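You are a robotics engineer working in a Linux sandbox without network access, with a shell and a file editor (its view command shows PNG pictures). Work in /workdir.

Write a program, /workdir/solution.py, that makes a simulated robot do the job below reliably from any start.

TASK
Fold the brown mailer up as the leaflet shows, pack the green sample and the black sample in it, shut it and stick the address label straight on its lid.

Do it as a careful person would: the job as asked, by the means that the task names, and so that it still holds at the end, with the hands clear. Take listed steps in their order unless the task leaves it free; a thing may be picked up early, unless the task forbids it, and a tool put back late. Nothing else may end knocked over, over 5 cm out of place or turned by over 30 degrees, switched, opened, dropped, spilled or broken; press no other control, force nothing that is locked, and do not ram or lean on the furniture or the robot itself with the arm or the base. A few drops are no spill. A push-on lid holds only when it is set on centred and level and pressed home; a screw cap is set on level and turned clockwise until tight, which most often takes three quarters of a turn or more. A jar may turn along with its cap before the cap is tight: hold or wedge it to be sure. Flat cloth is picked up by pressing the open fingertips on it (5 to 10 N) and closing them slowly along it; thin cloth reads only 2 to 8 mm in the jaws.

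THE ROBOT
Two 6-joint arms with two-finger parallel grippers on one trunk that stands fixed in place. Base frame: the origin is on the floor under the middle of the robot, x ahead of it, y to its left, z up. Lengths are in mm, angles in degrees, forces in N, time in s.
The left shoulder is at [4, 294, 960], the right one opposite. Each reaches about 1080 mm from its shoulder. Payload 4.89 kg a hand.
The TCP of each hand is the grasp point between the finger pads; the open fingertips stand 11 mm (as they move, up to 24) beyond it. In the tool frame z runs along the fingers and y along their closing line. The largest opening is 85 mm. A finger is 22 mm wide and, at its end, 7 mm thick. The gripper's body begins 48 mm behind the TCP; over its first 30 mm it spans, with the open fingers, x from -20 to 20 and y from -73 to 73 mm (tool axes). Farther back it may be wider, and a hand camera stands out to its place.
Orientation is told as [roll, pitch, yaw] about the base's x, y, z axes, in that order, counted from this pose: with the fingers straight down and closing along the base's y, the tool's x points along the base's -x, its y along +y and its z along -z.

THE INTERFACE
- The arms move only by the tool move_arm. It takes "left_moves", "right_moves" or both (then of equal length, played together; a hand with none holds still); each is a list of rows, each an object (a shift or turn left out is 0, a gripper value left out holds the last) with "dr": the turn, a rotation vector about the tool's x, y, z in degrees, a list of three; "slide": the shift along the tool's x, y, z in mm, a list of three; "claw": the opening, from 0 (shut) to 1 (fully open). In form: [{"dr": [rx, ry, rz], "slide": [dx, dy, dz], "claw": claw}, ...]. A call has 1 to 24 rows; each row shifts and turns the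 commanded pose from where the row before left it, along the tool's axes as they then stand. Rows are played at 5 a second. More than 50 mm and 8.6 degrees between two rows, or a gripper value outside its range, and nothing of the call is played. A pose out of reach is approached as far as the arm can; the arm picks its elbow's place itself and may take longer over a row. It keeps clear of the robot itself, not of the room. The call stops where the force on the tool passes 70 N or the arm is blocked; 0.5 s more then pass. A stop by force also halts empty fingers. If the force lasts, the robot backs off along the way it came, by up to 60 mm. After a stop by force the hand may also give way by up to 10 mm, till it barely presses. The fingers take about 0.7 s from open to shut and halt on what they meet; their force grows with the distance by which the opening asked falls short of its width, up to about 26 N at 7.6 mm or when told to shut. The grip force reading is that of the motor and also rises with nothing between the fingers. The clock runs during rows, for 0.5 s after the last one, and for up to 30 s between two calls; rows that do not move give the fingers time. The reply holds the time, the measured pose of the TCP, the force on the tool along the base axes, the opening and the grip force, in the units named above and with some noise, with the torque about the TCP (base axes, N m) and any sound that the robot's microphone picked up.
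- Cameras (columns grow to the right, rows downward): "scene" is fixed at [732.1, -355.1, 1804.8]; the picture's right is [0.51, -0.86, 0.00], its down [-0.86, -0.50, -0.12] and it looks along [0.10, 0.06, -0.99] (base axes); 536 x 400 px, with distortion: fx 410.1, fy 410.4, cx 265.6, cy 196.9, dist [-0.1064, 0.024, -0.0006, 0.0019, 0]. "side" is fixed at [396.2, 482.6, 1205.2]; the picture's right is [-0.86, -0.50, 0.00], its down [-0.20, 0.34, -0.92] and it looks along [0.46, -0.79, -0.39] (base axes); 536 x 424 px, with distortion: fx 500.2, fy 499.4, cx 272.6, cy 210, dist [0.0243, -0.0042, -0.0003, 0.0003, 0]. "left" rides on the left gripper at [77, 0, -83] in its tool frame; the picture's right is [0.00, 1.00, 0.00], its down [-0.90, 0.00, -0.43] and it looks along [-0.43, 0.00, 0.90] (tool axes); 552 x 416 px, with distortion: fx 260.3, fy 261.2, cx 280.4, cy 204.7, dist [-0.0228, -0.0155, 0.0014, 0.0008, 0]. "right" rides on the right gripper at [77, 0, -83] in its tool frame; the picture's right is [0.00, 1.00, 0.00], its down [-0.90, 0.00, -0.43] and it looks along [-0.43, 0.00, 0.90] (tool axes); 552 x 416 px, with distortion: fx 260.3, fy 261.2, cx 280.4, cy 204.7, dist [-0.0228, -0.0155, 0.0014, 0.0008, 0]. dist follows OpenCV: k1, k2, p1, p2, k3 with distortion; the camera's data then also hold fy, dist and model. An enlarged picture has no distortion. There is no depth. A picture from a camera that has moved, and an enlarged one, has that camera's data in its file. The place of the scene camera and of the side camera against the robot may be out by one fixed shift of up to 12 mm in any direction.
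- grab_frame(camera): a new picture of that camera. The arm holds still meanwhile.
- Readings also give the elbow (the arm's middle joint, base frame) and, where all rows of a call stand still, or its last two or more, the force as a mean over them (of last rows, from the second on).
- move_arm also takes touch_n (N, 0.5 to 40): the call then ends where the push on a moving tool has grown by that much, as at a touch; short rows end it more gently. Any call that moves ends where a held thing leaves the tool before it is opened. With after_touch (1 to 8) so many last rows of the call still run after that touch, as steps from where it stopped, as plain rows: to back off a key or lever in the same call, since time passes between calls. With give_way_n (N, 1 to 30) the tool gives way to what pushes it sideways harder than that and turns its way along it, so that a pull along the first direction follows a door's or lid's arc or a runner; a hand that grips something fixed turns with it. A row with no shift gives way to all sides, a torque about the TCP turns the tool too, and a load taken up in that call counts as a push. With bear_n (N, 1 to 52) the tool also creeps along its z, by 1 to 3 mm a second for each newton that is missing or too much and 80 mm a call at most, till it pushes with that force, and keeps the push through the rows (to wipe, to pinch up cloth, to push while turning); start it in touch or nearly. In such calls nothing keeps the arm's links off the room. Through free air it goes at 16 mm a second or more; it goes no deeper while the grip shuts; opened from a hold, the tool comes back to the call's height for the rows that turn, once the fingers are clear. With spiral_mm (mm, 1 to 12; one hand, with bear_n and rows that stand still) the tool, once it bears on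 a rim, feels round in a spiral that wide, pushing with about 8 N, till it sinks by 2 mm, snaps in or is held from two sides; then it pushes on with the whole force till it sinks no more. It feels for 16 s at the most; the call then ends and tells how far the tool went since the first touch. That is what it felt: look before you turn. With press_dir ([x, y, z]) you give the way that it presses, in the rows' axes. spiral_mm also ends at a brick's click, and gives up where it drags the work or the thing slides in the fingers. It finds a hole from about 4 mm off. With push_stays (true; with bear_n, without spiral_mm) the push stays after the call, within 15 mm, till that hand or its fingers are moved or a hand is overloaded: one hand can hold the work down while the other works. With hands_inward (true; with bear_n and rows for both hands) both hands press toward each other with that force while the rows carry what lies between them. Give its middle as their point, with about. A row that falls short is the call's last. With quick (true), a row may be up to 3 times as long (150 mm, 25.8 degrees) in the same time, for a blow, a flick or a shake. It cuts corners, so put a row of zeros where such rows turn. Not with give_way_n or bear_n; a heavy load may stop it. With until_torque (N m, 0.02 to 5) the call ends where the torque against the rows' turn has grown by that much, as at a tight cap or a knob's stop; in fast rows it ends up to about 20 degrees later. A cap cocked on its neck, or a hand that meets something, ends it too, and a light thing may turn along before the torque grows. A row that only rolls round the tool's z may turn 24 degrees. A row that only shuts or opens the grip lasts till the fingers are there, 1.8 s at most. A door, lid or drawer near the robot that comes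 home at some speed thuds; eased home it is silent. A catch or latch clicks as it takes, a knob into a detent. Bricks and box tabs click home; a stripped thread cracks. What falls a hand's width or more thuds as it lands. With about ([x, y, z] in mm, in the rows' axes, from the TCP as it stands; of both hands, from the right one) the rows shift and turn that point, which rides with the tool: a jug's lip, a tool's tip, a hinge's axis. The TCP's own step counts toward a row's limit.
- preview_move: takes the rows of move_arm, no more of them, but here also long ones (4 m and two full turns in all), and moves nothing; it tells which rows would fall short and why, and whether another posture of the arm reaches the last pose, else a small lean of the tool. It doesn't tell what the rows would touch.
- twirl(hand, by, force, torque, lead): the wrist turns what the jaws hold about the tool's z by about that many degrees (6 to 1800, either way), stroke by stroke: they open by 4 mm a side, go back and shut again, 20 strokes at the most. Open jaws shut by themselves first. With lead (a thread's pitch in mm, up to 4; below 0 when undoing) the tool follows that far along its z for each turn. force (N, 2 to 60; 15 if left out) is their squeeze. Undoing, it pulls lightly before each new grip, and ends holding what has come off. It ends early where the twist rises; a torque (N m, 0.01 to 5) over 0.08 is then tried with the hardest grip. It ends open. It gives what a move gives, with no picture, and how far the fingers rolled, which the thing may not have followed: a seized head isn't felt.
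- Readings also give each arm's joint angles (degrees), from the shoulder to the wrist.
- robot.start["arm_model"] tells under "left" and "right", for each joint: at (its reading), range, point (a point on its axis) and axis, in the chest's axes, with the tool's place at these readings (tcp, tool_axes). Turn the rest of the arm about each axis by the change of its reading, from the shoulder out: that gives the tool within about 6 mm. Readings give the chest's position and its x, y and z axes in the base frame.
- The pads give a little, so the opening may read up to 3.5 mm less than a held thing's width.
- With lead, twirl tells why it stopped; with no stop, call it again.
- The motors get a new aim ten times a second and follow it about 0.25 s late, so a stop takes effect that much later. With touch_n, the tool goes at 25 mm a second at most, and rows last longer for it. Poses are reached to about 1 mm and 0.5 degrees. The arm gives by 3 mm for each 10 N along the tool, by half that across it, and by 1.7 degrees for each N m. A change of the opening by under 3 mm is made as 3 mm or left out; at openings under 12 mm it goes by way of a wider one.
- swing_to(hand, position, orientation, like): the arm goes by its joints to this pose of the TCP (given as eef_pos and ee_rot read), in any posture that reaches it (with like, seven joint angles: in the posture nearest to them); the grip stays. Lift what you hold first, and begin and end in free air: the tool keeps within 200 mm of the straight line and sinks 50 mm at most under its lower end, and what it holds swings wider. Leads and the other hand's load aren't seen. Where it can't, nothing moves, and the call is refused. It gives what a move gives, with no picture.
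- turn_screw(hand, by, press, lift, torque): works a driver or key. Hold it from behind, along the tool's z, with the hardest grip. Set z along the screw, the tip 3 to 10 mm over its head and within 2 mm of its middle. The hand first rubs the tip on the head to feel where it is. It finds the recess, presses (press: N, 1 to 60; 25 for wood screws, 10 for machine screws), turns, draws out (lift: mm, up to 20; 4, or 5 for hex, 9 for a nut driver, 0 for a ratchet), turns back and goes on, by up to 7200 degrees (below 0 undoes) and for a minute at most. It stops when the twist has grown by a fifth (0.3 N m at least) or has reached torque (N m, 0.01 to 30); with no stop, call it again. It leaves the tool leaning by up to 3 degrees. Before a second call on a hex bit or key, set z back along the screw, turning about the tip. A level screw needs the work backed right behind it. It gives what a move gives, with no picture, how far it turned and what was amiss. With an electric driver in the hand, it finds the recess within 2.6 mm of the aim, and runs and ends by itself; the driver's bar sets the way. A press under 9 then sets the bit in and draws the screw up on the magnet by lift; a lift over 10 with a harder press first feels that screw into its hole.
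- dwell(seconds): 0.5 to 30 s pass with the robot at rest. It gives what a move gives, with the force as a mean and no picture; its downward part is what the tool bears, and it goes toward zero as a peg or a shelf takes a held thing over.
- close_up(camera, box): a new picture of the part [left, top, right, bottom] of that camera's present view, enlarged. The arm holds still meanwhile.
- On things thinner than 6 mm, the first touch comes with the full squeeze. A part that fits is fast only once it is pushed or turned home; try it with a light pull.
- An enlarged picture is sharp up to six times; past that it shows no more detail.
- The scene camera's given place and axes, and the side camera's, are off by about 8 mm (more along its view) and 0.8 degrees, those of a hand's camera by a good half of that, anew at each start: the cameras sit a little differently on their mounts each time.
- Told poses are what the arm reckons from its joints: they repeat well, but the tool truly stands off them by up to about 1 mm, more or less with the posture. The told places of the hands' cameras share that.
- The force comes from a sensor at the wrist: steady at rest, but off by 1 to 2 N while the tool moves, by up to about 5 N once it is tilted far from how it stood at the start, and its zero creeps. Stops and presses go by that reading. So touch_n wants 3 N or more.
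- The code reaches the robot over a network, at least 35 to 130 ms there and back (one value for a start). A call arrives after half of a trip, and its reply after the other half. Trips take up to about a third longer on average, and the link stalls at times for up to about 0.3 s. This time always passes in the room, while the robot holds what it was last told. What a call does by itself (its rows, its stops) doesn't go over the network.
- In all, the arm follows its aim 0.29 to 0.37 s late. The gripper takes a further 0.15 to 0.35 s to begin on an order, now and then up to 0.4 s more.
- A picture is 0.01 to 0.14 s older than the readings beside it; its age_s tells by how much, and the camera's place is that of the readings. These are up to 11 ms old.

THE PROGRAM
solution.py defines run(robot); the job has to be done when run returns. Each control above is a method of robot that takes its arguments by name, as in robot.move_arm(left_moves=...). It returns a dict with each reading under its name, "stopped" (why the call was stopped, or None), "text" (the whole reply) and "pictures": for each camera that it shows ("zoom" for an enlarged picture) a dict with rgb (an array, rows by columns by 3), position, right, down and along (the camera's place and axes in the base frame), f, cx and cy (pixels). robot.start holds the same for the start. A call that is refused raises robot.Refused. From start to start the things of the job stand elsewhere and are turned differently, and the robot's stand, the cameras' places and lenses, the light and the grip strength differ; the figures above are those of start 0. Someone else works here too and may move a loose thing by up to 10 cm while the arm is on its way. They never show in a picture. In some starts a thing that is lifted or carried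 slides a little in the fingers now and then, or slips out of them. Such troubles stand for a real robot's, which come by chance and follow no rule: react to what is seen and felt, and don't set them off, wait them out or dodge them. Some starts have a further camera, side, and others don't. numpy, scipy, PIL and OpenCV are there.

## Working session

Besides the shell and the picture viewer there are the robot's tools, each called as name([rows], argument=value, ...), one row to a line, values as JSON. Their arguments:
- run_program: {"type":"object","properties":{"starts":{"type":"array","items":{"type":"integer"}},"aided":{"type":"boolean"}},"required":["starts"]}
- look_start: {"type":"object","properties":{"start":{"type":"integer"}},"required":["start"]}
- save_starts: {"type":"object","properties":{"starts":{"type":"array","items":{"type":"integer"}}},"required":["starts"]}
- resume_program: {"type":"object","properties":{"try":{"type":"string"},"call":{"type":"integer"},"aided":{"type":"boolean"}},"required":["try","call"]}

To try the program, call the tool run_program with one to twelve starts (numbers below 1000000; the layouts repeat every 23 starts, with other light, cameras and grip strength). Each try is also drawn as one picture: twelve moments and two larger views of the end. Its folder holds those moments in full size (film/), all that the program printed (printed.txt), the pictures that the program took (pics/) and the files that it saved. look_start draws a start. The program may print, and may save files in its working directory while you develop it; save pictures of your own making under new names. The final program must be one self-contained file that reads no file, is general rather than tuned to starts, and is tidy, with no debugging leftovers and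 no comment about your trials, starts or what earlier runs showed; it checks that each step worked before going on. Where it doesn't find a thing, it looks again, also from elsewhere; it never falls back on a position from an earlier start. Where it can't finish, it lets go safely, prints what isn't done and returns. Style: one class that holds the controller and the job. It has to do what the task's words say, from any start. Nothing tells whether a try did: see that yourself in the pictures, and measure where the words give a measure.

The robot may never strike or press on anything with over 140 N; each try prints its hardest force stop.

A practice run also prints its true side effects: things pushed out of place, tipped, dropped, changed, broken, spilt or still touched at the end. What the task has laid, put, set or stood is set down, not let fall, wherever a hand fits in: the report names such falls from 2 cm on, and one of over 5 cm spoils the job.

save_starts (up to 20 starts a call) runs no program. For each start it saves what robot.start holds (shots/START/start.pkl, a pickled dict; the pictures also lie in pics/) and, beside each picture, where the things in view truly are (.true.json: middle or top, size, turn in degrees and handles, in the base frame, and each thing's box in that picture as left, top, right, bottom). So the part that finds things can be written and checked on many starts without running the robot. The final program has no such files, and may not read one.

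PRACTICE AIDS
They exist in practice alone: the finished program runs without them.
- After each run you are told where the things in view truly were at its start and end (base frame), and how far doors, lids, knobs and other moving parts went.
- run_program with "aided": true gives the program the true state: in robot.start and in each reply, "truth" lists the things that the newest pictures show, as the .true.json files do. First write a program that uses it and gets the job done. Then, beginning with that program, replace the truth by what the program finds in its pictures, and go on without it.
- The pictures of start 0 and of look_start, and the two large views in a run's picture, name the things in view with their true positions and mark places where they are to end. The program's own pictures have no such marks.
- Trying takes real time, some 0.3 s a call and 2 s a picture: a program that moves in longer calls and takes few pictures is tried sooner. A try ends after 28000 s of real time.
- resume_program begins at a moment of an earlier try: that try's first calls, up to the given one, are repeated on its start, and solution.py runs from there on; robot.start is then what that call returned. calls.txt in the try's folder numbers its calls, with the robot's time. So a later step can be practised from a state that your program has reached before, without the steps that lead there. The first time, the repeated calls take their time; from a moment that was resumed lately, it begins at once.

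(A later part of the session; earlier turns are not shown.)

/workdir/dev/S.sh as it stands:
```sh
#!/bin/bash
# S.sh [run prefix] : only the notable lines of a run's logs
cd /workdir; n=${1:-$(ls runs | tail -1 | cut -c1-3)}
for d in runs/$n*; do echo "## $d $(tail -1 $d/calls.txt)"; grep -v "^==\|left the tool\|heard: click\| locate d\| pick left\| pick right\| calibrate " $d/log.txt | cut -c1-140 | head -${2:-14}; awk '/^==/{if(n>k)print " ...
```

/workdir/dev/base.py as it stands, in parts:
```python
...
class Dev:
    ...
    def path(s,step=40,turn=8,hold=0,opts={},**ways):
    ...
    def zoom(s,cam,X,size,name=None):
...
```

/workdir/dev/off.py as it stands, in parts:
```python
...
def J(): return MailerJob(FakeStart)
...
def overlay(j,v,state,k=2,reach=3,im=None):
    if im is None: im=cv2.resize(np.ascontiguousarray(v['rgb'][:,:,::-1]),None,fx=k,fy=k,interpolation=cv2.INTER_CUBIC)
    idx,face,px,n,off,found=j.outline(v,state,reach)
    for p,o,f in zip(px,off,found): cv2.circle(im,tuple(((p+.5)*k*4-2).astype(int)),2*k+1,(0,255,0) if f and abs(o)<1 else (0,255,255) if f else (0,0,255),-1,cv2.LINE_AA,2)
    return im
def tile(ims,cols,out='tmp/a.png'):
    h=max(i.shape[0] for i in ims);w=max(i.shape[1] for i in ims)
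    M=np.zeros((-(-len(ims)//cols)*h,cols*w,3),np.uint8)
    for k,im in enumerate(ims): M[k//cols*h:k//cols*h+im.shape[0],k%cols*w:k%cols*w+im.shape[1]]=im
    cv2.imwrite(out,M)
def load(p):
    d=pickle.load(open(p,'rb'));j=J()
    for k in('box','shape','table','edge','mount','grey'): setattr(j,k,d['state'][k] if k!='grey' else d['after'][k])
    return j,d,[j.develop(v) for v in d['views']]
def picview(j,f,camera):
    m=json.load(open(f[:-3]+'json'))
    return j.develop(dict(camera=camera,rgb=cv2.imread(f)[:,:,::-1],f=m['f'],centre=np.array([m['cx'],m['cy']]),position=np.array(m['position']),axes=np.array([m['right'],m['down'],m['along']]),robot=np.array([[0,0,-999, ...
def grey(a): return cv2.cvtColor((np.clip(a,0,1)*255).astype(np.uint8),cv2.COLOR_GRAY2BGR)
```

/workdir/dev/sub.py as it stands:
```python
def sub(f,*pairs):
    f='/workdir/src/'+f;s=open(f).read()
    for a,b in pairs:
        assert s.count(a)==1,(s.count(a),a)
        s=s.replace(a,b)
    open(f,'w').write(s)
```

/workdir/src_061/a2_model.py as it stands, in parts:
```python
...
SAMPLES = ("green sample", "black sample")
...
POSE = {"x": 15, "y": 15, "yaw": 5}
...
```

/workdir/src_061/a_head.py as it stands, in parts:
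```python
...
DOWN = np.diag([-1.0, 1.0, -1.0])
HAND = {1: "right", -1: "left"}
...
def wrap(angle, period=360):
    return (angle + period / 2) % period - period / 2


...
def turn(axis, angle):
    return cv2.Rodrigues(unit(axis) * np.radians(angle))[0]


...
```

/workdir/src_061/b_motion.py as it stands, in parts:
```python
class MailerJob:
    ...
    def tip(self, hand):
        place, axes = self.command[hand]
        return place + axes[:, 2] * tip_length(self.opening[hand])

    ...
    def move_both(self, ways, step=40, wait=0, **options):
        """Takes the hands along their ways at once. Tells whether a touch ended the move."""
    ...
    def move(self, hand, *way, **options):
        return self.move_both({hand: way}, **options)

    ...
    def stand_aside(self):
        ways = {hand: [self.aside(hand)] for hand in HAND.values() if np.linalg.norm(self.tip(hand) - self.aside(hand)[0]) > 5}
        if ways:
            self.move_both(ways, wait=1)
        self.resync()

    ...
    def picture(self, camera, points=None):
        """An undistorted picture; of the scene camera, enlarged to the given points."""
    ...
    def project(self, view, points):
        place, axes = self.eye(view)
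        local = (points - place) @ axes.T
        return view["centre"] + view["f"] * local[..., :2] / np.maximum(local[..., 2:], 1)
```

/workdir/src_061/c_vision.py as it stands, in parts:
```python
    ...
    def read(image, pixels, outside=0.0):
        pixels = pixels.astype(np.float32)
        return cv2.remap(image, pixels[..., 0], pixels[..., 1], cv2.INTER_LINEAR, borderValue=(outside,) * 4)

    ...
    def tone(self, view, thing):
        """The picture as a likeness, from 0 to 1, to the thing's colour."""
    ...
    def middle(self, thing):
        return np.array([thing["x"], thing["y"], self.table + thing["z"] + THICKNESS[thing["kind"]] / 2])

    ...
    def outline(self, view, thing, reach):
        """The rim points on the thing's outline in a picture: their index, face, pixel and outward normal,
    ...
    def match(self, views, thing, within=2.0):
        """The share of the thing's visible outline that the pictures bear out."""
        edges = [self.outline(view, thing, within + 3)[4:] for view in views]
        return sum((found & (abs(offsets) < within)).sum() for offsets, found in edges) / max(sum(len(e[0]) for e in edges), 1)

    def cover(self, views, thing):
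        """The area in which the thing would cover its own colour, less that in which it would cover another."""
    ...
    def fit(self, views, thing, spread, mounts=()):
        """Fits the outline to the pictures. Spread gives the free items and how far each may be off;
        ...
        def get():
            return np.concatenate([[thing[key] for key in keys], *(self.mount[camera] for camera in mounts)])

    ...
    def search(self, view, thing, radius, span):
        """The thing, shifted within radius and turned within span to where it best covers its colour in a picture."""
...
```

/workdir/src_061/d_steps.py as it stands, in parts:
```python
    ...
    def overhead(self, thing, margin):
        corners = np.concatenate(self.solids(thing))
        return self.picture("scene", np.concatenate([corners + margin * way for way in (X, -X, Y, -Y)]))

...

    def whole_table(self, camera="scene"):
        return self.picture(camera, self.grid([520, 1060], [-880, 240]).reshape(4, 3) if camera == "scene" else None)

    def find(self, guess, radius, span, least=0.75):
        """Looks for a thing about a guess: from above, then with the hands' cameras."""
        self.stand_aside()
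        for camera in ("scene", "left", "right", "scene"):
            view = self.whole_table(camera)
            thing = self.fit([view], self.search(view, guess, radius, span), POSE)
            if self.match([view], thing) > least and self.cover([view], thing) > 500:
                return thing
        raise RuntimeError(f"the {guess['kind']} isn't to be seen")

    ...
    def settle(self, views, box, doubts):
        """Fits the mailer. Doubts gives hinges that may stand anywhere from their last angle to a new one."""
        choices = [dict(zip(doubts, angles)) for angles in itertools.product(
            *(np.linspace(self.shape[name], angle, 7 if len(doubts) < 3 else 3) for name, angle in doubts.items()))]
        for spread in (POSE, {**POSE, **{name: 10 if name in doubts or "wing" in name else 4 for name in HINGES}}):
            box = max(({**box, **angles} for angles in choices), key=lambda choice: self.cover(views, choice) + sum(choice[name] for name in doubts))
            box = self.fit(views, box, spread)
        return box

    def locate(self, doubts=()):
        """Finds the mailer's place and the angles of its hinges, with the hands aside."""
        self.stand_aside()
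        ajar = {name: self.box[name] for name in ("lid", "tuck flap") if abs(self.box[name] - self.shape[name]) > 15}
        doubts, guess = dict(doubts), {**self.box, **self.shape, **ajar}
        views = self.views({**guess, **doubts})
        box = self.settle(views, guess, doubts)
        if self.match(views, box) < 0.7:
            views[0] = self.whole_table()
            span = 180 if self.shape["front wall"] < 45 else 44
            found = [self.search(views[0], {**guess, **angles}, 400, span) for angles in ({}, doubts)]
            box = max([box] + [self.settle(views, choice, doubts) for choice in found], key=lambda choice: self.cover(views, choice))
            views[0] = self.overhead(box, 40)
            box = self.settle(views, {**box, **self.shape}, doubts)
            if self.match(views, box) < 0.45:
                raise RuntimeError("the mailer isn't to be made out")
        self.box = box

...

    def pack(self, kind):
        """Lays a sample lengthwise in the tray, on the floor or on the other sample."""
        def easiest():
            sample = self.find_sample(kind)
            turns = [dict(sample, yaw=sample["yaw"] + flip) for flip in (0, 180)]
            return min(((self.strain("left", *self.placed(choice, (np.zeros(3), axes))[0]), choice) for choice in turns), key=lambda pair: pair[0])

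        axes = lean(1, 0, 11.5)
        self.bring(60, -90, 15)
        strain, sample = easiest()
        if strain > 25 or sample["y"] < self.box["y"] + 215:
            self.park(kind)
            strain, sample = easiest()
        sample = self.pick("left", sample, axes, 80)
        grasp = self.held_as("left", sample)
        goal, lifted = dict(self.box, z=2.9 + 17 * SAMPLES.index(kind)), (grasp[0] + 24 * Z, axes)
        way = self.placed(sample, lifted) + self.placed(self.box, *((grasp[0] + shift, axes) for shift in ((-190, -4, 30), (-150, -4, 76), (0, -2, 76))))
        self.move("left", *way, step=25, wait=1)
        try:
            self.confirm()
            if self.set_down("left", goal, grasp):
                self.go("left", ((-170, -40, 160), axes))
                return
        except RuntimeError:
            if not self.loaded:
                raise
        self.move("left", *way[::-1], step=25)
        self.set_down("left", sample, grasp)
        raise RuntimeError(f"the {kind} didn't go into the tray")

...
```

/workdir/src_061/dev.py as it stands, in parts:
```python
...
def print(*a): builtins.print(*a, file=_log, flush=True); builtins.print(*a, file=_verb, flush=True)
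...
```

```bash
cd /workdir && bash dev/S.sh 062 | grep -v "is folded, packed"; echo; tail -22 runs/062_start100/log.txt | cut -c1-200
```

```text
## runs/062_start100 417 602.6 s move_arm
Moving the green sample aside: the load slipped out of the fingers
  #372 pick FAILED m1.00 err(20.6 -44.2 -0.1)
Packing the green sample: the fingers missed the green sample
  #385 find FAILED green sample m0.00
Packing the green sample: the green sample isn't to be seen
  #396 find FAILED green sample m0.00
Packing the green sample: the green sample isn't to be seen
  #407 find FAILED green sample m0.00
Packing the green sample: the green sample isn't to be seen
Giving up: Packing the green sample failed four times. Not done: pack the green sample.
   retried: == #65 t86 lay the blank out 4
## runs/062_start101 507 822.2 s close_up
  #482 hanging label err(-0.2 1.1 0.1) twist 0.0 pitch 35 m1.00
  #507 LABEL at u,v [21.1  1.1] skew -0.6
   retried: == #50 t68 lay the blank out 3
## runs/062_start102 506 808.0 s close_up
  #481 hanging label err(1.4 0.3 -0.9) twist -0.7 pitch 34 m1.00
  #506 LABEL at u,v [20.9 -0.5] skew -0.1
   retried: == #50 t69 lay the blank out 3
## runs/062_start103 508 798.7 s close_up
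  #483 hanging label err(-0.1 -0.0 -0.7) twist -0.7 pitch 34 m1.00
  #508 LABEL at u,v [20.   2.1] skew -0.2
   retried: == #50 t70 lay the blank out 3
## runs/062_start104 508 790.6 s close_up
  #483 hanging label err(-0.4 -1.3 -1.3) twist -0.7 pitch 34 m1.00
  #508 LABEL at u,v [20.9 -0.5] skew 0.3
   retried: == #50 t68 lay the blank out 3
## runs/062_start105 572 920.6 s close_up
  #547 hanging label err(-1.7 0.9 0.1) twist 0.4 pitch 35 m1.00
  #572 LABEL at u,v [18.   2.9] skew -1.0
   retried: == #50 t67 lay the blank out 4
   retried: == #194 t300 right ears 4
## runs/062_start106 526 828.9 s close_up
  #29 pick FAILED m1.00 err(14.6 61.3 -7.9)
Moving the green sample aside: a finger came down on something
  #501 hanging label err(-0.5 0.2 0.9) twist 0.5 pitch 35 m1.00
  #526 LABEL at u,v [19.4  1.1] skew -1.2
   retried: == #63 t83 lay the blank out 3
## runs/062_start107 526 824.8 s close_up
  #501 hanging label err(0.9 0.1 -0.7) twist -0.2 pitch 35 m1.00
  #526 LABEL at u,v [20.4  1. ] skew -0.0
   retried: == #50 t69 lay the blank out 3
## runs/062_start108 542 861.9 s close_up
Packing the black sample: the load slipped out of the fingers
  #517 hanging label err(1.3 -1.1 -1.0) twist -0.5 pitch 34 m1.00
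  #542 LABEL at u,v [20.1 -0.8] skew -0.2
   retried: == #50 t68 lay the blank out 3
   retried: == #345 t545 pack the black sample 2
## runs/062_start109 508 826.6 s close_up
  #483 hanging label err(-0.8 -0.3 -0.2) twist -0.4 pitch 34 m1.00
  #508 LABEL at u,v [20.   0.5] skew -0.7
   retried: == #50 t69 lay the blank out 3
## runs/062_start110 535 850.9 s close_up
  #45 pick FAILED m0.98 err(55.3 83.2 -0.9)
Moving the black sample aside: the fingers missed the black sample
Moving the black sample aside: the load slipped out of the fingers
  #510 hanging label err(1.3 -0.5 -0.8) twist -1.5 pitch 34 m1.00
  #535 LABEL at u,v [20.8  1.4] skew 0.5
   retried: == #79 t112 lay the blank out 3
## runs/062_start111 535 846.0 s close_up
  #343 pick FAILED m1.00 err(88.3 -2.9 1.8)
Packing the green sample: a finger came down on something
  #510 hanging label err(1.0 -0.7 -0.1) twist -1.0 pitch 35 m1.00
  #535 LABEL at u,v [20.   0.6] skew -0.1
   retried: == #50 t64 lay the blank out 3
   retried: == #335 t534 pack the green sample 2
00:04:14

    #316 text: stopped in row 5 (right hand): the held thing left the tool; the commanded pose is now the measured one
    #318 text: heard: click | stopped in row 5 (right hand): the held thing left the tool; the commanded pose is now the measured one
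  #334 t518 locate d61 y-150 yaw-89.5 err(0.0 0.4 0.5) m0.98 FW=88 BW=88 ROW=90/90 RWTt=84/95 RIW=95/84
== #334 t518 left inner wall
    #348 text: stopped in row 5 (left hand): the held thing left the tool; the commanded pose is now the measured one
    #352 text: heard: click
  #363 t564 locate d61 y-149 yaw-89.8 err(-0.7 1.3 0.2) m0.97 FW=90 BW=90 RWTt=84/95 RIW=95/85 LOW=92/90 LWTt=84/87 LIW=95/92
== #363 t564 back wall upright
== #363 t564 pack the green sample
  #372 pick FAILED m1.00 err(20.6 -44.2 -0.1)
Packing the green sample: the fingers missed the green sample
  #380 t585 locate d61 y-149 yaw-89.8 err(-0.6 1.2 0.2) m0.98 FW=90 BW=90 RWTt=84/95 RIW=95/85
  #385 find FAILED green sample m0.00
Packing the green sample: the green sample isn't to be seen
  #391 t590 locate d61 y-149 yaw-89.8 err(-0.7 1.2 0.2) m0.97 FW=90 BW=90 RWTt=84/95 RIW=95/85
  #396 find FAILED green sample m0.00
Packing the green sample: the green sample isn't to be seen
  #402 t594 locate d61 y-149 yaw-89.8 err(-0.8 1.2 0.2) m0.97 FW=90 BW=90 RWTt=84/95 RIW=95/85
  #407 find FAILED green sample m0.00
Packing the green sample: the green sample isn't to be seen
  #413 t599 locate d61 y-149 yaw-89.8 err(-0.7 1.2 0.2) m0.97 FW=90 BW=90 RWTt=84/95 RIW=95/85
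Giving up: Packing the green sample failed four times. Not done: pack the green sample.
```

```bash
cd /workdir
ls runs/062_start100/v | tail -12
```

```text
0288_locate.pkl
0301_locate.pkl
0334_locate.pkl
0363_locate.pkl
0372_pick.pkl
0380_locate.pkl
0385_find.pkl
0391_locate.pkl
0396_find.pkl
0402_locate.pkl
0407_find.pkl
0413_locate.pkl
```

```bash
cd /workdir && cat dev/off.py | head -40; cat > dev/t12.py <<'E'
exec(open('/workdir/dev/off.py').read())
d=pickle.load(open('/workdir/runs/062_start100/v/0385_find.pkl','rb'))
print([(v['camera'],v['rgb'].shape) for v in d['views']])
ims=[cv2.resize(v['rgb'],(536,400)) for v in d['views'][-4:-1]]
cv2.imwrite('/workdir/tmp/a.png',np.hstack(ims)[...,::-1])
E
rm -f tmp/a.png; python3 dev/t12.py
```

```text
"""offline harness: J() gives a job object with no robot"""
import pickle,glob,sys,cv2,time,os,json
os.chdir('/workdir');sys.path.insert(0,'/workdir/tmp');from mont import mont
src=''.join(open('/workdir/src/'+f).read() for f in('a_head.py','a2_model.py','b_motion.py','c_vision.py','d_steps.py') if os.path.exists('/workdir/src/'+f))
exec(src)
np.set_printoptions(precision=1,suppress=True,linewidth=200)
class FakeStart:
    start=pickle.load(open('/workdir/shots/19/start.pkl','rb'))
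def J(): return MailerJob(FakeStart)
FLAT={**{n:0. for n in HINGES},'kind':'mailer','x':780.,'y':-300.,'z':0.,'yaw':-90.}
def overlay(j,v,state,k=2,reach=3,im=None):
    if im is None: im=cv2.resize(np.ascontiguousarray(v['rgb'][:,:,::-1]),None,fx=k,fy=k,interpolation=cv2.INTER_CUBIC)
    idx,face,px,n,off,found=j.outline(v,state,reach)
    for p,o,f in zip(px,off,found): cv2.circle(im,tuple(((p+.5)*k*4-2).astype(int)),2*k+1,(0,255,0) if f and abs(o)<1 else (0,255,255) if f else (0,0,255),-1,cv2.LINE_AA,2)
    return im
def tile(ims,cols,out='tmp/a.png'):
    h=max(i.shape[0] for i in ims);w=max(i.shape[1] for i in ims)
    M=np.zeros((-(-len(ims)//cols)*h,cols*w,3),np.uint8)
    for k,im in enumerate(ims): M[k//cols*h:k//cols*h+im.shape[0],k%cols*w:k%cols*w+im.shape[1]]=im
    cv2.imwrite(out,M)
def load(p):
    d=pickle.load(open(p,'rb'));j=J()
    for k in('box','shape','table','edge','mount','grey'): setattr(j,k,d['state'][k] if k!='grey' else d['after'][k])
    return j,d,[j.develop(v) for v in d['views']]
def picview(j,f,camera):
    m=json.load(open(f[:-3]+'json'))
    return j.develop(dict(camera=camera,rgb=cv2.imread(f)[:,:,::-1],f=m['f'],centre=np.array([m['cx'],m['cy']]),position=np.array(m['position']),axes=np.array([m['right'],m['down'],m['along']]),robot=np.array([[0,0,-999,1.]])))
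def grey(a): return cv2.cvtColor((np.clip(a,0,1)*255).astype(np.uint8),cv2.COLOR_GRAY2BGR)
[('scene', (396, 536, 3)), ('left', (417, 552, 3)), ('right', (417, 552, 3)), ('scene', (396, 536, 3))]
```

View /workdir/tmp/a.png

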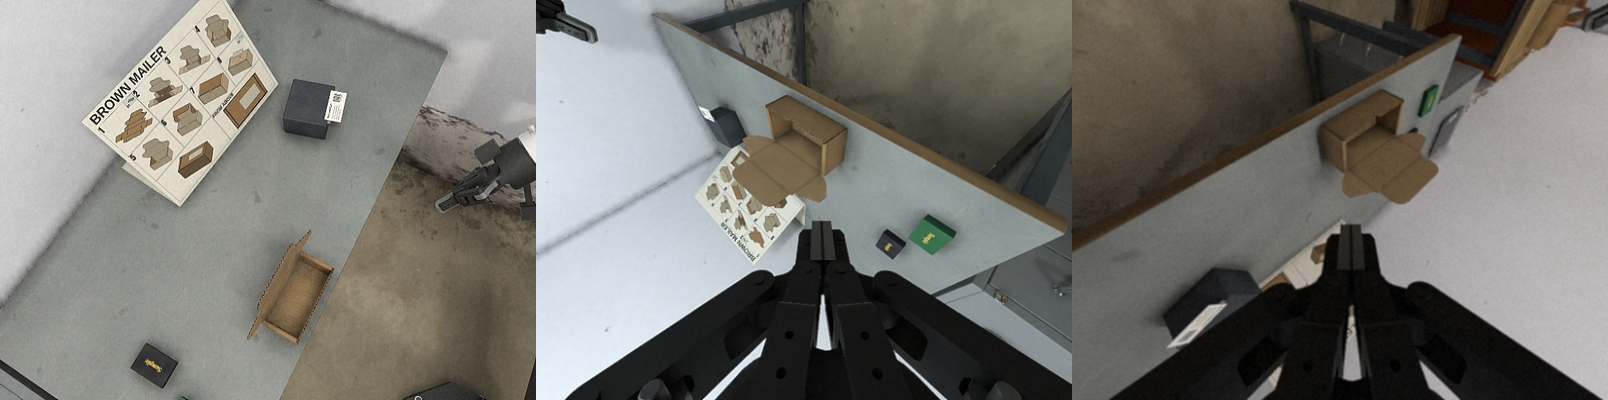

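```bash
cd /workdir && cat > dev/t12.py <<'E'
exec(open('/workdir/dev/off.py').read())
j,d,V=load('/workdir/runs/062_start100/v/0385_find.pkl')
g=d['guess'];print(g,d['truth']['green sample']['centre'])
ims=[]
for v in V:
    s=j.search(v,g,320,90);t=j.fit([v],s,POSE)
    print(v['camera'],[round(s[k]) for k in('x','y','yaw')],[round(t[k]) for k in('x','y','yaw')],j.match([v],t),j.cover([v],t),len(j.outline(v,t,5)[0]))
    ims.append(overlay(j,v,t,1))
tile([ims[1],grey(j.tone(V[1],g))],2)
E
rm -f tmp/a.png; python3 dev/t12.py
```

```text
{'kind': 'green sample', 'x': 820, 'y': -80, 'z': 0, 'yaw': 0} [737.0, 155.0, 738.0]
scene [600, 72, 26] [600, 72, 26] 0.0 -368.2786960399008 0
left [734, 164, 22] [736, 158, 16] 0.5192307692307693 1963.2760726520098 52
right [738, 166, -6] [743, 164, -5] 0.9230769230769231 301.298114322077 52
scene [600, 72, 26] [600, 72, 26] 0.0 -368.2786960399008 0
```

View /workdir/tmp/a.png

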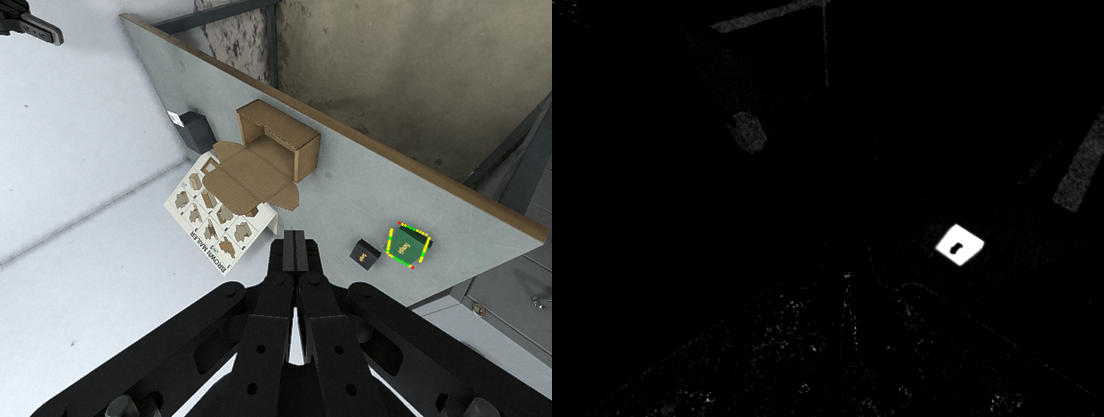

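```bash
cd /workdir && python3 - <<'E'
exec(open('dev/sub.py').read())
sub('d_steps.py',
('''        """Looks for a thing about a guess: from above, then with the hands' cameras."""
        self.stand_aside()
        for camera in ("scene", "left", "right", "scene"):
            view = self.whole_table(camera)
            thing = self.fit([view], self.search(view, guess, radius, span), POSE)
''','''        """Looks for a thing about a guess: from above, then with the hands' cameras from aside and from over the table."""
        self.stand_aside()
        for camera, lookout in (("scene", None), ("left", None), ("right", None), ("left", (700, 60, 1080)), ("right", (700, -420, 1080))):
            if lookout:
                self.move(camera, (np.array(lookout), DOWN), wait=2)
            view = self.whole_table(camera)
            self.stand_aside()
            thing = self.fit([view], self.search(view, self.search(view, guess, radius, span), 24, min(span, 44)), POSE)
'''))
E
sed -i 's/s=j.search(v,g,320,90)/s=j.search(v,j.search(v,g,320,90),24,44)/' dev/t12.py; python3 dev/t12.py; sed -n '/lay the blank/,/left ears/p' runs/062_start105/log.txt | grep -v "left the tool" | cut -c1-150; grep "^==" runs/062_start107/log.txt | tr '\n' ' '
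```

```text
{'kind': 'green sample', 'x': 820, 'y': -80, 'z': 0, 'yaw': 0} [737.0, 155.0, 738.0]
scene [598, 68, 30] [598, 68, 30] 0.0 -581.8651364136814 0
left [736, 156, 2] [737, 157, 1] 1.0 2515.681549513771 52
right [738, 156, -42] [741, 159, -43] 0.6153846153846154 395.36267667755726 52
scene [598, 68, 30] [598, 68, 30] 0.0 -581.8651364136814 0
== #50 t67 lay the blank out
  #54 t70 locate d160 y-413 yaw-127.5 err(-0.5 0.9 0.5) m0.97 FW=1/-0 BW=-0
  #75 t99 locate d172 y-188 yaw-136.6 err(-1.0 2.3 0.4) m0.97 FW=1 BW=-0
  #98 t139 locate d59 y-149 yaw86.8 err(-1.1 1.6 -0.2) m0.94 FW=-0 BW=-0
  #120 t170 locate d65 y-150 yaw88.8 err(-1.5 1.0 -0.2) m0.95 FW=-0 BW=-0
  #137 calibrate err(-0.6 0.4 -0.5) m0.94 table 730.3 edge 648
== #137 t191 back wall
  #158 t234 locate d67 y-151 yaw87.8 err(-0.5 0.9 -0.2) m0.95 FW=0 BW=83 RBE=-1/-8
== #158 t234 front wall
  #172 t258 locate d54 y-155 yaw-90.4 err(-0.6 0.5 -0.4) m0.94 FW=-2 BW=81
  #194 t300 locate d59 y-154 yaw-92.2 err(-0.3 -0.4 -0.2) m0.96 FW=86/87 BW=81
== #194 t300 right ears
  #207 t316 locate d19 y-151 yaw-90.1 err(-0.8 0.0 -0.1) m0.95 FW=87 BW=80
  #226 t352 locate d19 y-151 yaw-90.1 err(-0.8 0.2 -0.1) m0.94 FW=78 BW=78 RFE=44/90 RBE=89/85
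  #245 t390 locate d19 y-151 yaw-90.1 err(-1.0 0.3 -0.1) m0.95 FW=77 BW=77 RFE=44/92 RBE=92/90
  #264 t426 locate d19 y-150 yaw-90.1 err(-1.2 0.6 -0.1) m0.96 FW=77 BW=76 RFE=60/92 RBE=93/90
== #264 t426 left ears
== #0 t0 find the blank == #19 t24 make room == #50 t69 lay the blank out == #116 t156 back wall == #136 t198 front wall == #171 t260 right ears == #203 t313 left ears == #222 t349 left outer wall == #238 t374 right outer wall == #254 t402 right inner wall == #295 t463 left inner wall == #323 t509 back wall upright == #338 t532 pack the green sample == #361 t561 pack the black sample == #384 t588 left wing == #401 t617 right wing == #418 t647 tuck flap == #444 t687 shut the lid == #479 t749 stick the label on 
```

```bash
cd /workdir && cat > dev/t13.py <<'E'
exec(open('/workdir/dev/off.py').read())
j,d,V=load('/workdir/runs/062_start105/v/0245_locate.pkl')
b=d['after']['box'];tr=dict(b,**{'right front ear':92})
print(j.cover(V,b),j.cover(V,tr),[ (j.cover([v],b),j.cover([v],tr)) for v in V])
def crop(v,im,k):
    p=j.project(v,j.middle(b)+(0,-70,30))*k;x,y=int(p[0]),int(p[1]);r=200
    return im[max(y-r,0):y+r,max(x-r,0):x+r]
ims=[crop(v,overlay(j,v,t,k),k) for t in(b,tr) for v,k in zip(V,(2,4,4))]
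tile(ims,3)
E
rm -f tmp/a.png; python3 dev/t13.py
```

```text
141112.79720267985 141071.95249151764 [(np.float64(48900.6757669242), np.float64(48903.329558831596)), (np.float64(46586.64580134243), np.float64(46543.14729827284)), (np.float64(45625.47563441322), np.float64(45625.47563441322))]
```

View /workdir/tmp/a.png

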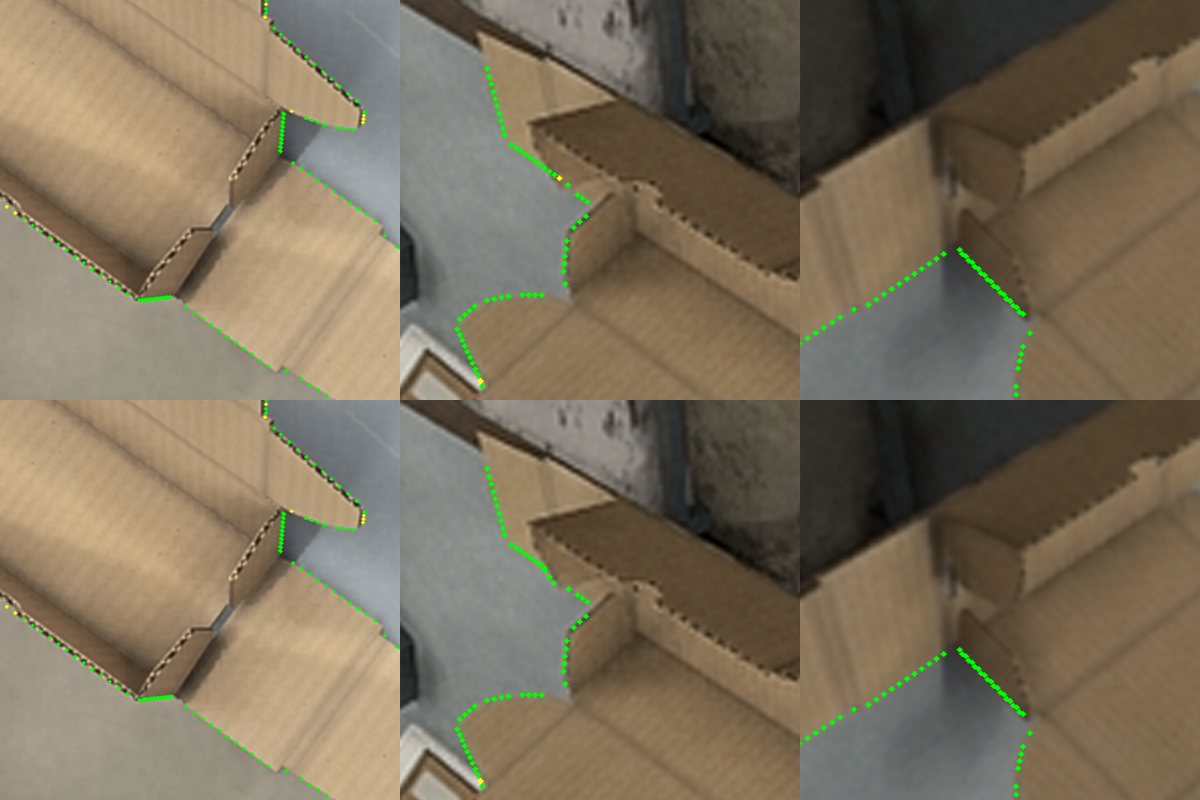

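```bash
cd /workdir && cat > dev/t14.py <<'E'
exec(open('/workdir/dev/off.py').read())
import collections
from multiprocessing import Pool
def one(run):
    fs=sorted(glob.glob(run+'/v/*locate.pkl'));out=[]
    for a,b in zip(fs,fs[1:]):
        j,d,V=load(b)
        if not d['doubts']: continue
        j0,d0,V0=load(a)
        for name,ang in d['doubts'].items():
            if d0['doubts'].get(name): continue
            box=d['after']['box'];lo=d['state']['shape'][name]
            if abs(ang-lo)<20: continue
            A=np.linspace(lo,ang,7)
            # positive: best wrong choice's advantage per degree
            c=[j.cover(V,{**box,name:x}) for x in A]
            pos=max((c[i]-c[-1])/(ang-A[i]) for i in range(5))
            box=d0['after']['box'];c=[j0.cover(V0,{**box,name:x}) for x in A]
            neg=min((c[0]-c[i])/(A[i]-lo) for i in (4,5,6))
            out.append((name+str(ang),pos,neg))
    return out
R=collections.defaultdict(list)
for o in Pool(4).map(one,glob.glob('runs/062*')+glob.glob('runs/060*')):
    for n,p,q in o:R[n].append((p,q))
for n,v in R.items():
    v=np.array(v);print('%-22s n%d  done: worst pull to less %.1f /deg | not done: weakest evidence %.1f /deg'%(n,len(v),v[:,0].max(),v[:,1].min()))
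E
python3 dev/t14.py
```

```text
back wall80            n19  done: worst pull to less -1319.2 /deg | not done: weakest evidence 1839.2 /deg
front wall82           n19  done: worst pull to less -84.2 /deg | not done: weakest evidence 394.2 /deg
right front ear87      n19  done: worst pull to less 1.5 /deg | not done: weakest evidence -0.0 /deg
right back ear87       n19  done: worst pull to less -12.4 /deg | not done: weakest evidence 13.0 /deg
left front ear87       n19  done: worst pull to less 1.5 /deg | not done: weakest evidence 0.1 /deg
left back ear87        n19  done: worst pull to less -11.9 /deg | not done: weakest evidence 16.7 /deg
left outer wall46      n19  done: worst pull to less -156.2 /deg | not done: weakest evidence 347.1 /deg
right outer wall46     n19  done: worst pull to less -174.6 /deg | not done: weakest evidence 356.1 /deg
right outer wall90     n19  done: worst pull to less -85.2 /deg | not done: weakest evidence 253.5 /deg
right wall top84       n19  done: worst pull to less -0.3 /deg | not done: weakest evidence 81.5 /deg
right inner wall95     n19  done: worst pull to less 0.0 /deg | not done: weakest evidence 68.5 /deg
left outer wall90      n19  done: worst pull to less -120.7 /deg | not done: weakest evidence 229.3 /deg
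left wall top84        n19  done: worst pull to less -0.6 /deg | not done: weakest evidence 95.8 /deg
left inner wall95      n19  done: worst pull to less 0.0 /deg | not done: weakest evidence 79.0 /deg
left lid wing95        n18  done: worst pull to less -25.1 /deg | not done: weakest evidence 18.1 /deg
right lid wing95       n18  done: worst pull to less -21.1 /deg | not done: weakest evidence 18.2 /deg
tuck flap55            n18  done: worst pull to less -153.5 /deg | not done: weakest evidence 131.0 /deg
lid91                  n18  done: worst pull to less -83.5 /deg | not done: weakest evidence 299.2 /deg
```

```bash
cd /workdir && for f in $(grep -l "slipped out" runs/05[5-9]*/log.txt runs/06*/log.txt); do echo "## $f"; grep -B2 "slipped out" $f | cut -c1-110; done | head -60
```

```text
## runs/061_start72/log.txt
  #30 pick left green sample at 653 -154 tilt 0 err(-0.6 -0.1 0.0) gap 54.0
    #31 text: stopped in row 13 (left hand): the held thing left the tool; the commanded pose is now the measu
Moving the green sample aside: the load slipped out of the fingers
## runs/062_start100/log.txt
  #30 pick left green sample at 701 -54 tilt 0 err(1.3 0.1 -0.0) gap 54.0
    #31 text: stopped in row 6 (left hand): the held thing left the tool; the commanded pose is now the measur
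Moving the green sample aside: the load slipped out of the fingers
## runs/062_start108/log.txt
  #354 pick left black sample at 861 107 tilt 12 err(-0.7 -0.3 0.2) gap 80.0
    #355 text: stopped in row 17 (left hand): the held thing left the tool; the commanded pose is now the meas
Packing the black sample: the load slipped out of the fingers
## runs/062_start110/log.txt
  #59 pick right black sample at 848 -209 tilt 24 err(-0.3 0.6 0.6) gap 54.0
    #60 text: stopped in row 6 (right hand): the held thing left the tool; the commanded pose is now the measu
Moving the black sample aside: the load slipped out of the fingers
```

```bash
cd /workdir && sed -n '/#354 pick/,/left wing/p' runs/062_start108/log.txt | cut -c1-130; grep -A3 "^    #35[45] " runs/062_start108/verb.txt | cut -c1-100 | head; cat runs/062_start108/printed.txt | head; ls runs/062_start108 | tr '\n' ' '; grep -l "slipped" runs/*/log.txt | wc -l;  ls -d runs/05[0-9]* runs/06* | wc -l
```

```text
  #354 pick left black sample at 861 107 tilt 12 err(-0.7 -0.3 0.2) gap 80.0
    #355 text: stopped in row 17 (left hand): the held thing left the tool; the commanded pose is now the measured one
Packing the black sample: the load slipped out of the fingers
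  #363 t568 locate d65 y-150 yaw-90.4 err(0.8 -1.3 -0.4) m0.98 FW=90 BW=89 LWTt=84/94 LIW=95/85
  #374 pick left black sample at 667 42 tilt 0 err(0.2 -0.2 -0.2) gap 54.0
  #388 pick left black sample at 758 106 tilt 12 err(-0.2 -0.6 -0.3) gap 80.0
  #401 t620 locate d65 y-150 yaw-90.4 err(1.0 -1.4 -0.4) m0.98 FW=90 BW=89 LWTt=84/94 LIW=95/85
== #402 t620 left wing
    #354 {'l': [-0.0, -0.0, 1.0]} [0.0, 80.0] [663 -149 731 y-90 t0] BW=89 LBE=89 LFE=89 LIW=85 LLW=
  #354 pick left black sample at 861 107 tilt 12 err(-0.7 -0.3 0.2) gap 80.0
    #355 text: stopped in row 17 (left hand): the held thing left the tool; the commanded pose is no
    #355 {'l': [0.0, 1.0, -0.0]} [0.0, 69.9] [663 -149 731 y-90 t0] BW=89 FW=90 LBE=89 LFE=89 LIW=85
Packing the black sample: the load slipped out of the fingers
    #356 {'l': [-1.0, 1.0, -0.0]} [0.0, 69.9] [663 -149 731 y-90 t0] BW=89 FW=90 LBE=89 LFE=89 LIW=8
    #357 {'l': [-0.0, 1.0, -0.0]} [0.0, 69.9] [663 -149 731 y-90 t0] BW=89 FW=90 LBE=89 LFE=89 LIW=8
calls.txt film film.png log.txt pics printed.txt solution.py state_back_wall.pkl state_back_wall_upright.pkl state_find_the_blank.pkl state_front_wall.pkl state_lay_the_blank_out.pkl state_left_ears.pkl state_left_inner_wall.pkl state_left_outer_wall.pkl state_left_wing.pkl state_make_room.pkl state_pack_the_black_sample.pkl state_pack_the_green_sample.pkl state_right_ears.pkl state_right_inner_wall.pkl state_right_outer_wall.pkl state_right_wing.pkl state_shut_the_lid.pkl state_stick_the_label_on.pkl state_tuck_flap.pkl v verb.txt 7
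59
```

```bash
cd /workdir && python3 - <<'E'
exec(open('dev/sub.py').read())
sub('d_steps.py',
('''    def whole_table(self, camera="scene"):''','''    def low_views(self):
        """Pictures from near the table's height, in which an open ear stands against the table and not against card."""
        self.move_both({hand: [(self.tip(hand) - 140 * Z,)] for hand in HAND.values()}, wait=2)
        views = [self.picture(hand) for hand in HAND.values()]
        self.stand_aside()
        return views

    def whole_table(self, camera="scene"):'''),
('''        views = self.views({**guess, **doubts})
''','''        views = self.views({**guess, **doubts}) + (self.low_views() if any("ear" in name for name in doubts) else [])
'''),
('''self.cover(views, choice) + sum(choice[name] for name in doubts))''','''self.cover(views, choice) + 3 * sum(choice[name] for name in doubts))'''),
('''    def pack(self, kind):''','''    def lying_in_box(self, kind):
        """The sample, if it is seen to lie flat in the tray."""
        view = self.overhead(self.box, 10)
        sample = self.fit([view], self.search(view, dict(self.box, kind=kind, z=PACKED_AT[kind]), 40, 88), POSE)
        return sample if self.match([view], sample, 4) > 0.6 and self.cover([view], sample) > 1500 else None

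    def pack(self, kind):'''))
sub('a2_model.py',('''RIMS = ''','''PACKED_AT = dict(zip(SAMPLES, (2.9, 19.9)))
RIMS = '''))
E
ls runs/062_start101/pics | tail -30 | tr '\n' ' '; cat > dev/t15.py <<'E'
exec(open('/workdir/dev/off.py').read())
ims=[]
for run in sorted(glob.glob('runs/062*')+glob.glob('runs/060*')):
    o=''
    for kind,st in zip(SAMPLES,('pack_the_black_sample','left_wing')):
        f=run+'/state_%s.pkl'%st
        if not os.path.exists(f): continue
        S=pickle.load(open(f,'rb'));j=J()
        for k in('box','shape','table','edge','mount','grey'): setattr(j,k,S[k])
        v=picview(j,glob.glob(run+'/pics/%03d_*.png'%S['n'])[0],'scene')
        s=j.fit([v],j.search(v,dict(j.box,kind=kind,z=PACKED_AT[kind]),40,88),POSE)
        o+=' | uv %s yaw %.1f m %.2f c %.0f'%((turn(Z,-j.box['yaw'])@(j.middle(s)-j.middle(j.box)))[:2],wrap(s['yaw']-j.box['yaw'],180),j.match([v],s,4),j.cover([v],s))
        ims.append(cv2.resize(overlay(j,v,s,1),None,fx=.5,fy=.5))
    print(run[-8:],o)
tile(ims[:10],5)
E
rm -f tmp/a.png; python3 dev/t15.py
```

```text
510_zoom.json 510_zoom.png 511_zoom.json 511_zoom.png 512_zoom.json 512_zoom.png 513_zoom.json 513_zoom.png 514_zoom.json 514_zoom.png 516_zoom.json 516_zoom.png 518_zoom.json 518_zoom.png 530_zoom.json 530_zoom.png 531_zoom.json 531_zoom.png 532_zoom.json 532_zoom.png 533_zoom.json 533_zoom.png 556_zoom.json 556_zoom.png 557_zoom.json 557_zoom.png 558_zoom.json 558_zoom.png 559_zoom.json 559_zoom.png Traceback (most recent call last):
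  File "/workdir/dev/t15.py", line 10, in <module>
    v=picview(j,glob.glob(run+'/pics/%03d_*.png'%S['n'])[0],'scene')
                ~~~~~~~~~~~~~~~~~~~~~~~~~~~~~~~~~~~~~~~~^^^
IndexError: list index out of range
```

```bash
cd /workdir && python3 - <<'E'
s=open('dev/t15.py').read()
s=s.replace("glob.glob(run+'/pics/%03d_*.png'%S['n'])[0]","sorted(glob.glob(run+'/pics/*zoom.png'))[sum('close_up' in l and int(l.split()[0])<=S['n'] for l in open(run+'/calls.txt') if l[0].isdigit())-1]")
open('dev/t15.py','w').write(s)
E
rm -f tmp/a.png; python3 dev/t15.py
```

```text
_start57  | uv [1.  0.7] yaw 1.3 m 0.96 c 3429 | uv [ 0.7 -1.6] yaw -0.3 m 0.92 c 3762
_start63  | uv [-0.8 -1.7] yaw 0.5 m 1.00 c 3496 | uv [ 0.3 -0.2] yaw -0.3 m 0.88 c 3789
_start64  | uv [ 0.4 -0.4] yaw -2.0 m 1.00 c 3460 | uv [-0.2 -3. ] yaw -0.8 m 0.92 c 3982
_start66  | uv [-1.  -3.4] yaw -0.4 m 1.00 c 3412 | uv [0.1 0.4] yaw 0.0 m 1.00 c 3644
_start67  | uv [0.3 1.3] yaw -1.5 m 1.00 c 3443 | uv [-0.5 -2. ] yaw 0.5 m 1.00 c 3736
_start68  | uv [-0.1 -1.8] yaw 0.0 m 1.00 c 3749 | uv [-0.1 -2.4] yaw -0.6 m 1.00 c 3981
_start69 
_start76  | uv [0.2 1. ] yaw -1.3 m 1.00 c 3686 | uv [-0.3 -1.9] yaw 0.1 m 1.00 c 3877
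start100 
start101  | uv [-0.9 -2. ] yaw -1.3 m 0.98 c 3277 | uv [-0.6 -0.7] yaw 0.1 m 0.79 c 3749
start102  | uv [ 0.8 -0.1] yaw -0.3 m 1.00 c 3668 | uv [ 0.1 -1.4] yaw -0.4 m 1.00 c 3927
start103  | uv [-0.6 -2.1] yaw -0.1 m 1.00 c 3752 | uv [-0.2 -0.4] yaw -0.2 m 0.75 c 3872
start104  | uv [-0.6  0.2] yaw -1.5 m 1.00 c 3569 | uv [ 0.6 -2.8] yaw -0.3 m 1.00 c 3753
start105  | uv [-3.4 -0.7] yaw 0.7 m 0.88 c 3406 | uv [-0.7  1.2] yaw -0.2 m 0.87 c 3938
start106  | uv [ 0.6 -1.4] yaw -0.1 m 0.69 c 3058 | uv [-0.  -3.3] yaw -0.7 m 1.00 c 3682
start107  | uv [-0.8 -0.9] yaw -0.7 m 0.96 c 3503 | uv [-0.6  2.7] yaw 0.3 m 0.94 c 3939
start108  | uv [ 1.9 -1.2] yaw -1.6 m 0.88 c 3394 | uv [0.2 1.1] yaw -0.4 m 1.00 c 3808
start109  | uv [-0.3 -0.8] yaw -0.4 m 1.00 c 3629 | uv [0.3 0.6] yaw -0.3 m 0.81 c 3949
start110  | uv [0.5 1.7] yaw -0.2 m 1.00 c 3662 | uv [-0.3 -0.1] yaw -0.2 m 0.75 c 3954
start111  | uv [-0.4 -0.7] yaw -0.5 m 1.00 c 3505 | uv [ 0.8 -2.4] yaw -0.0 m 1.00 c 3734
```

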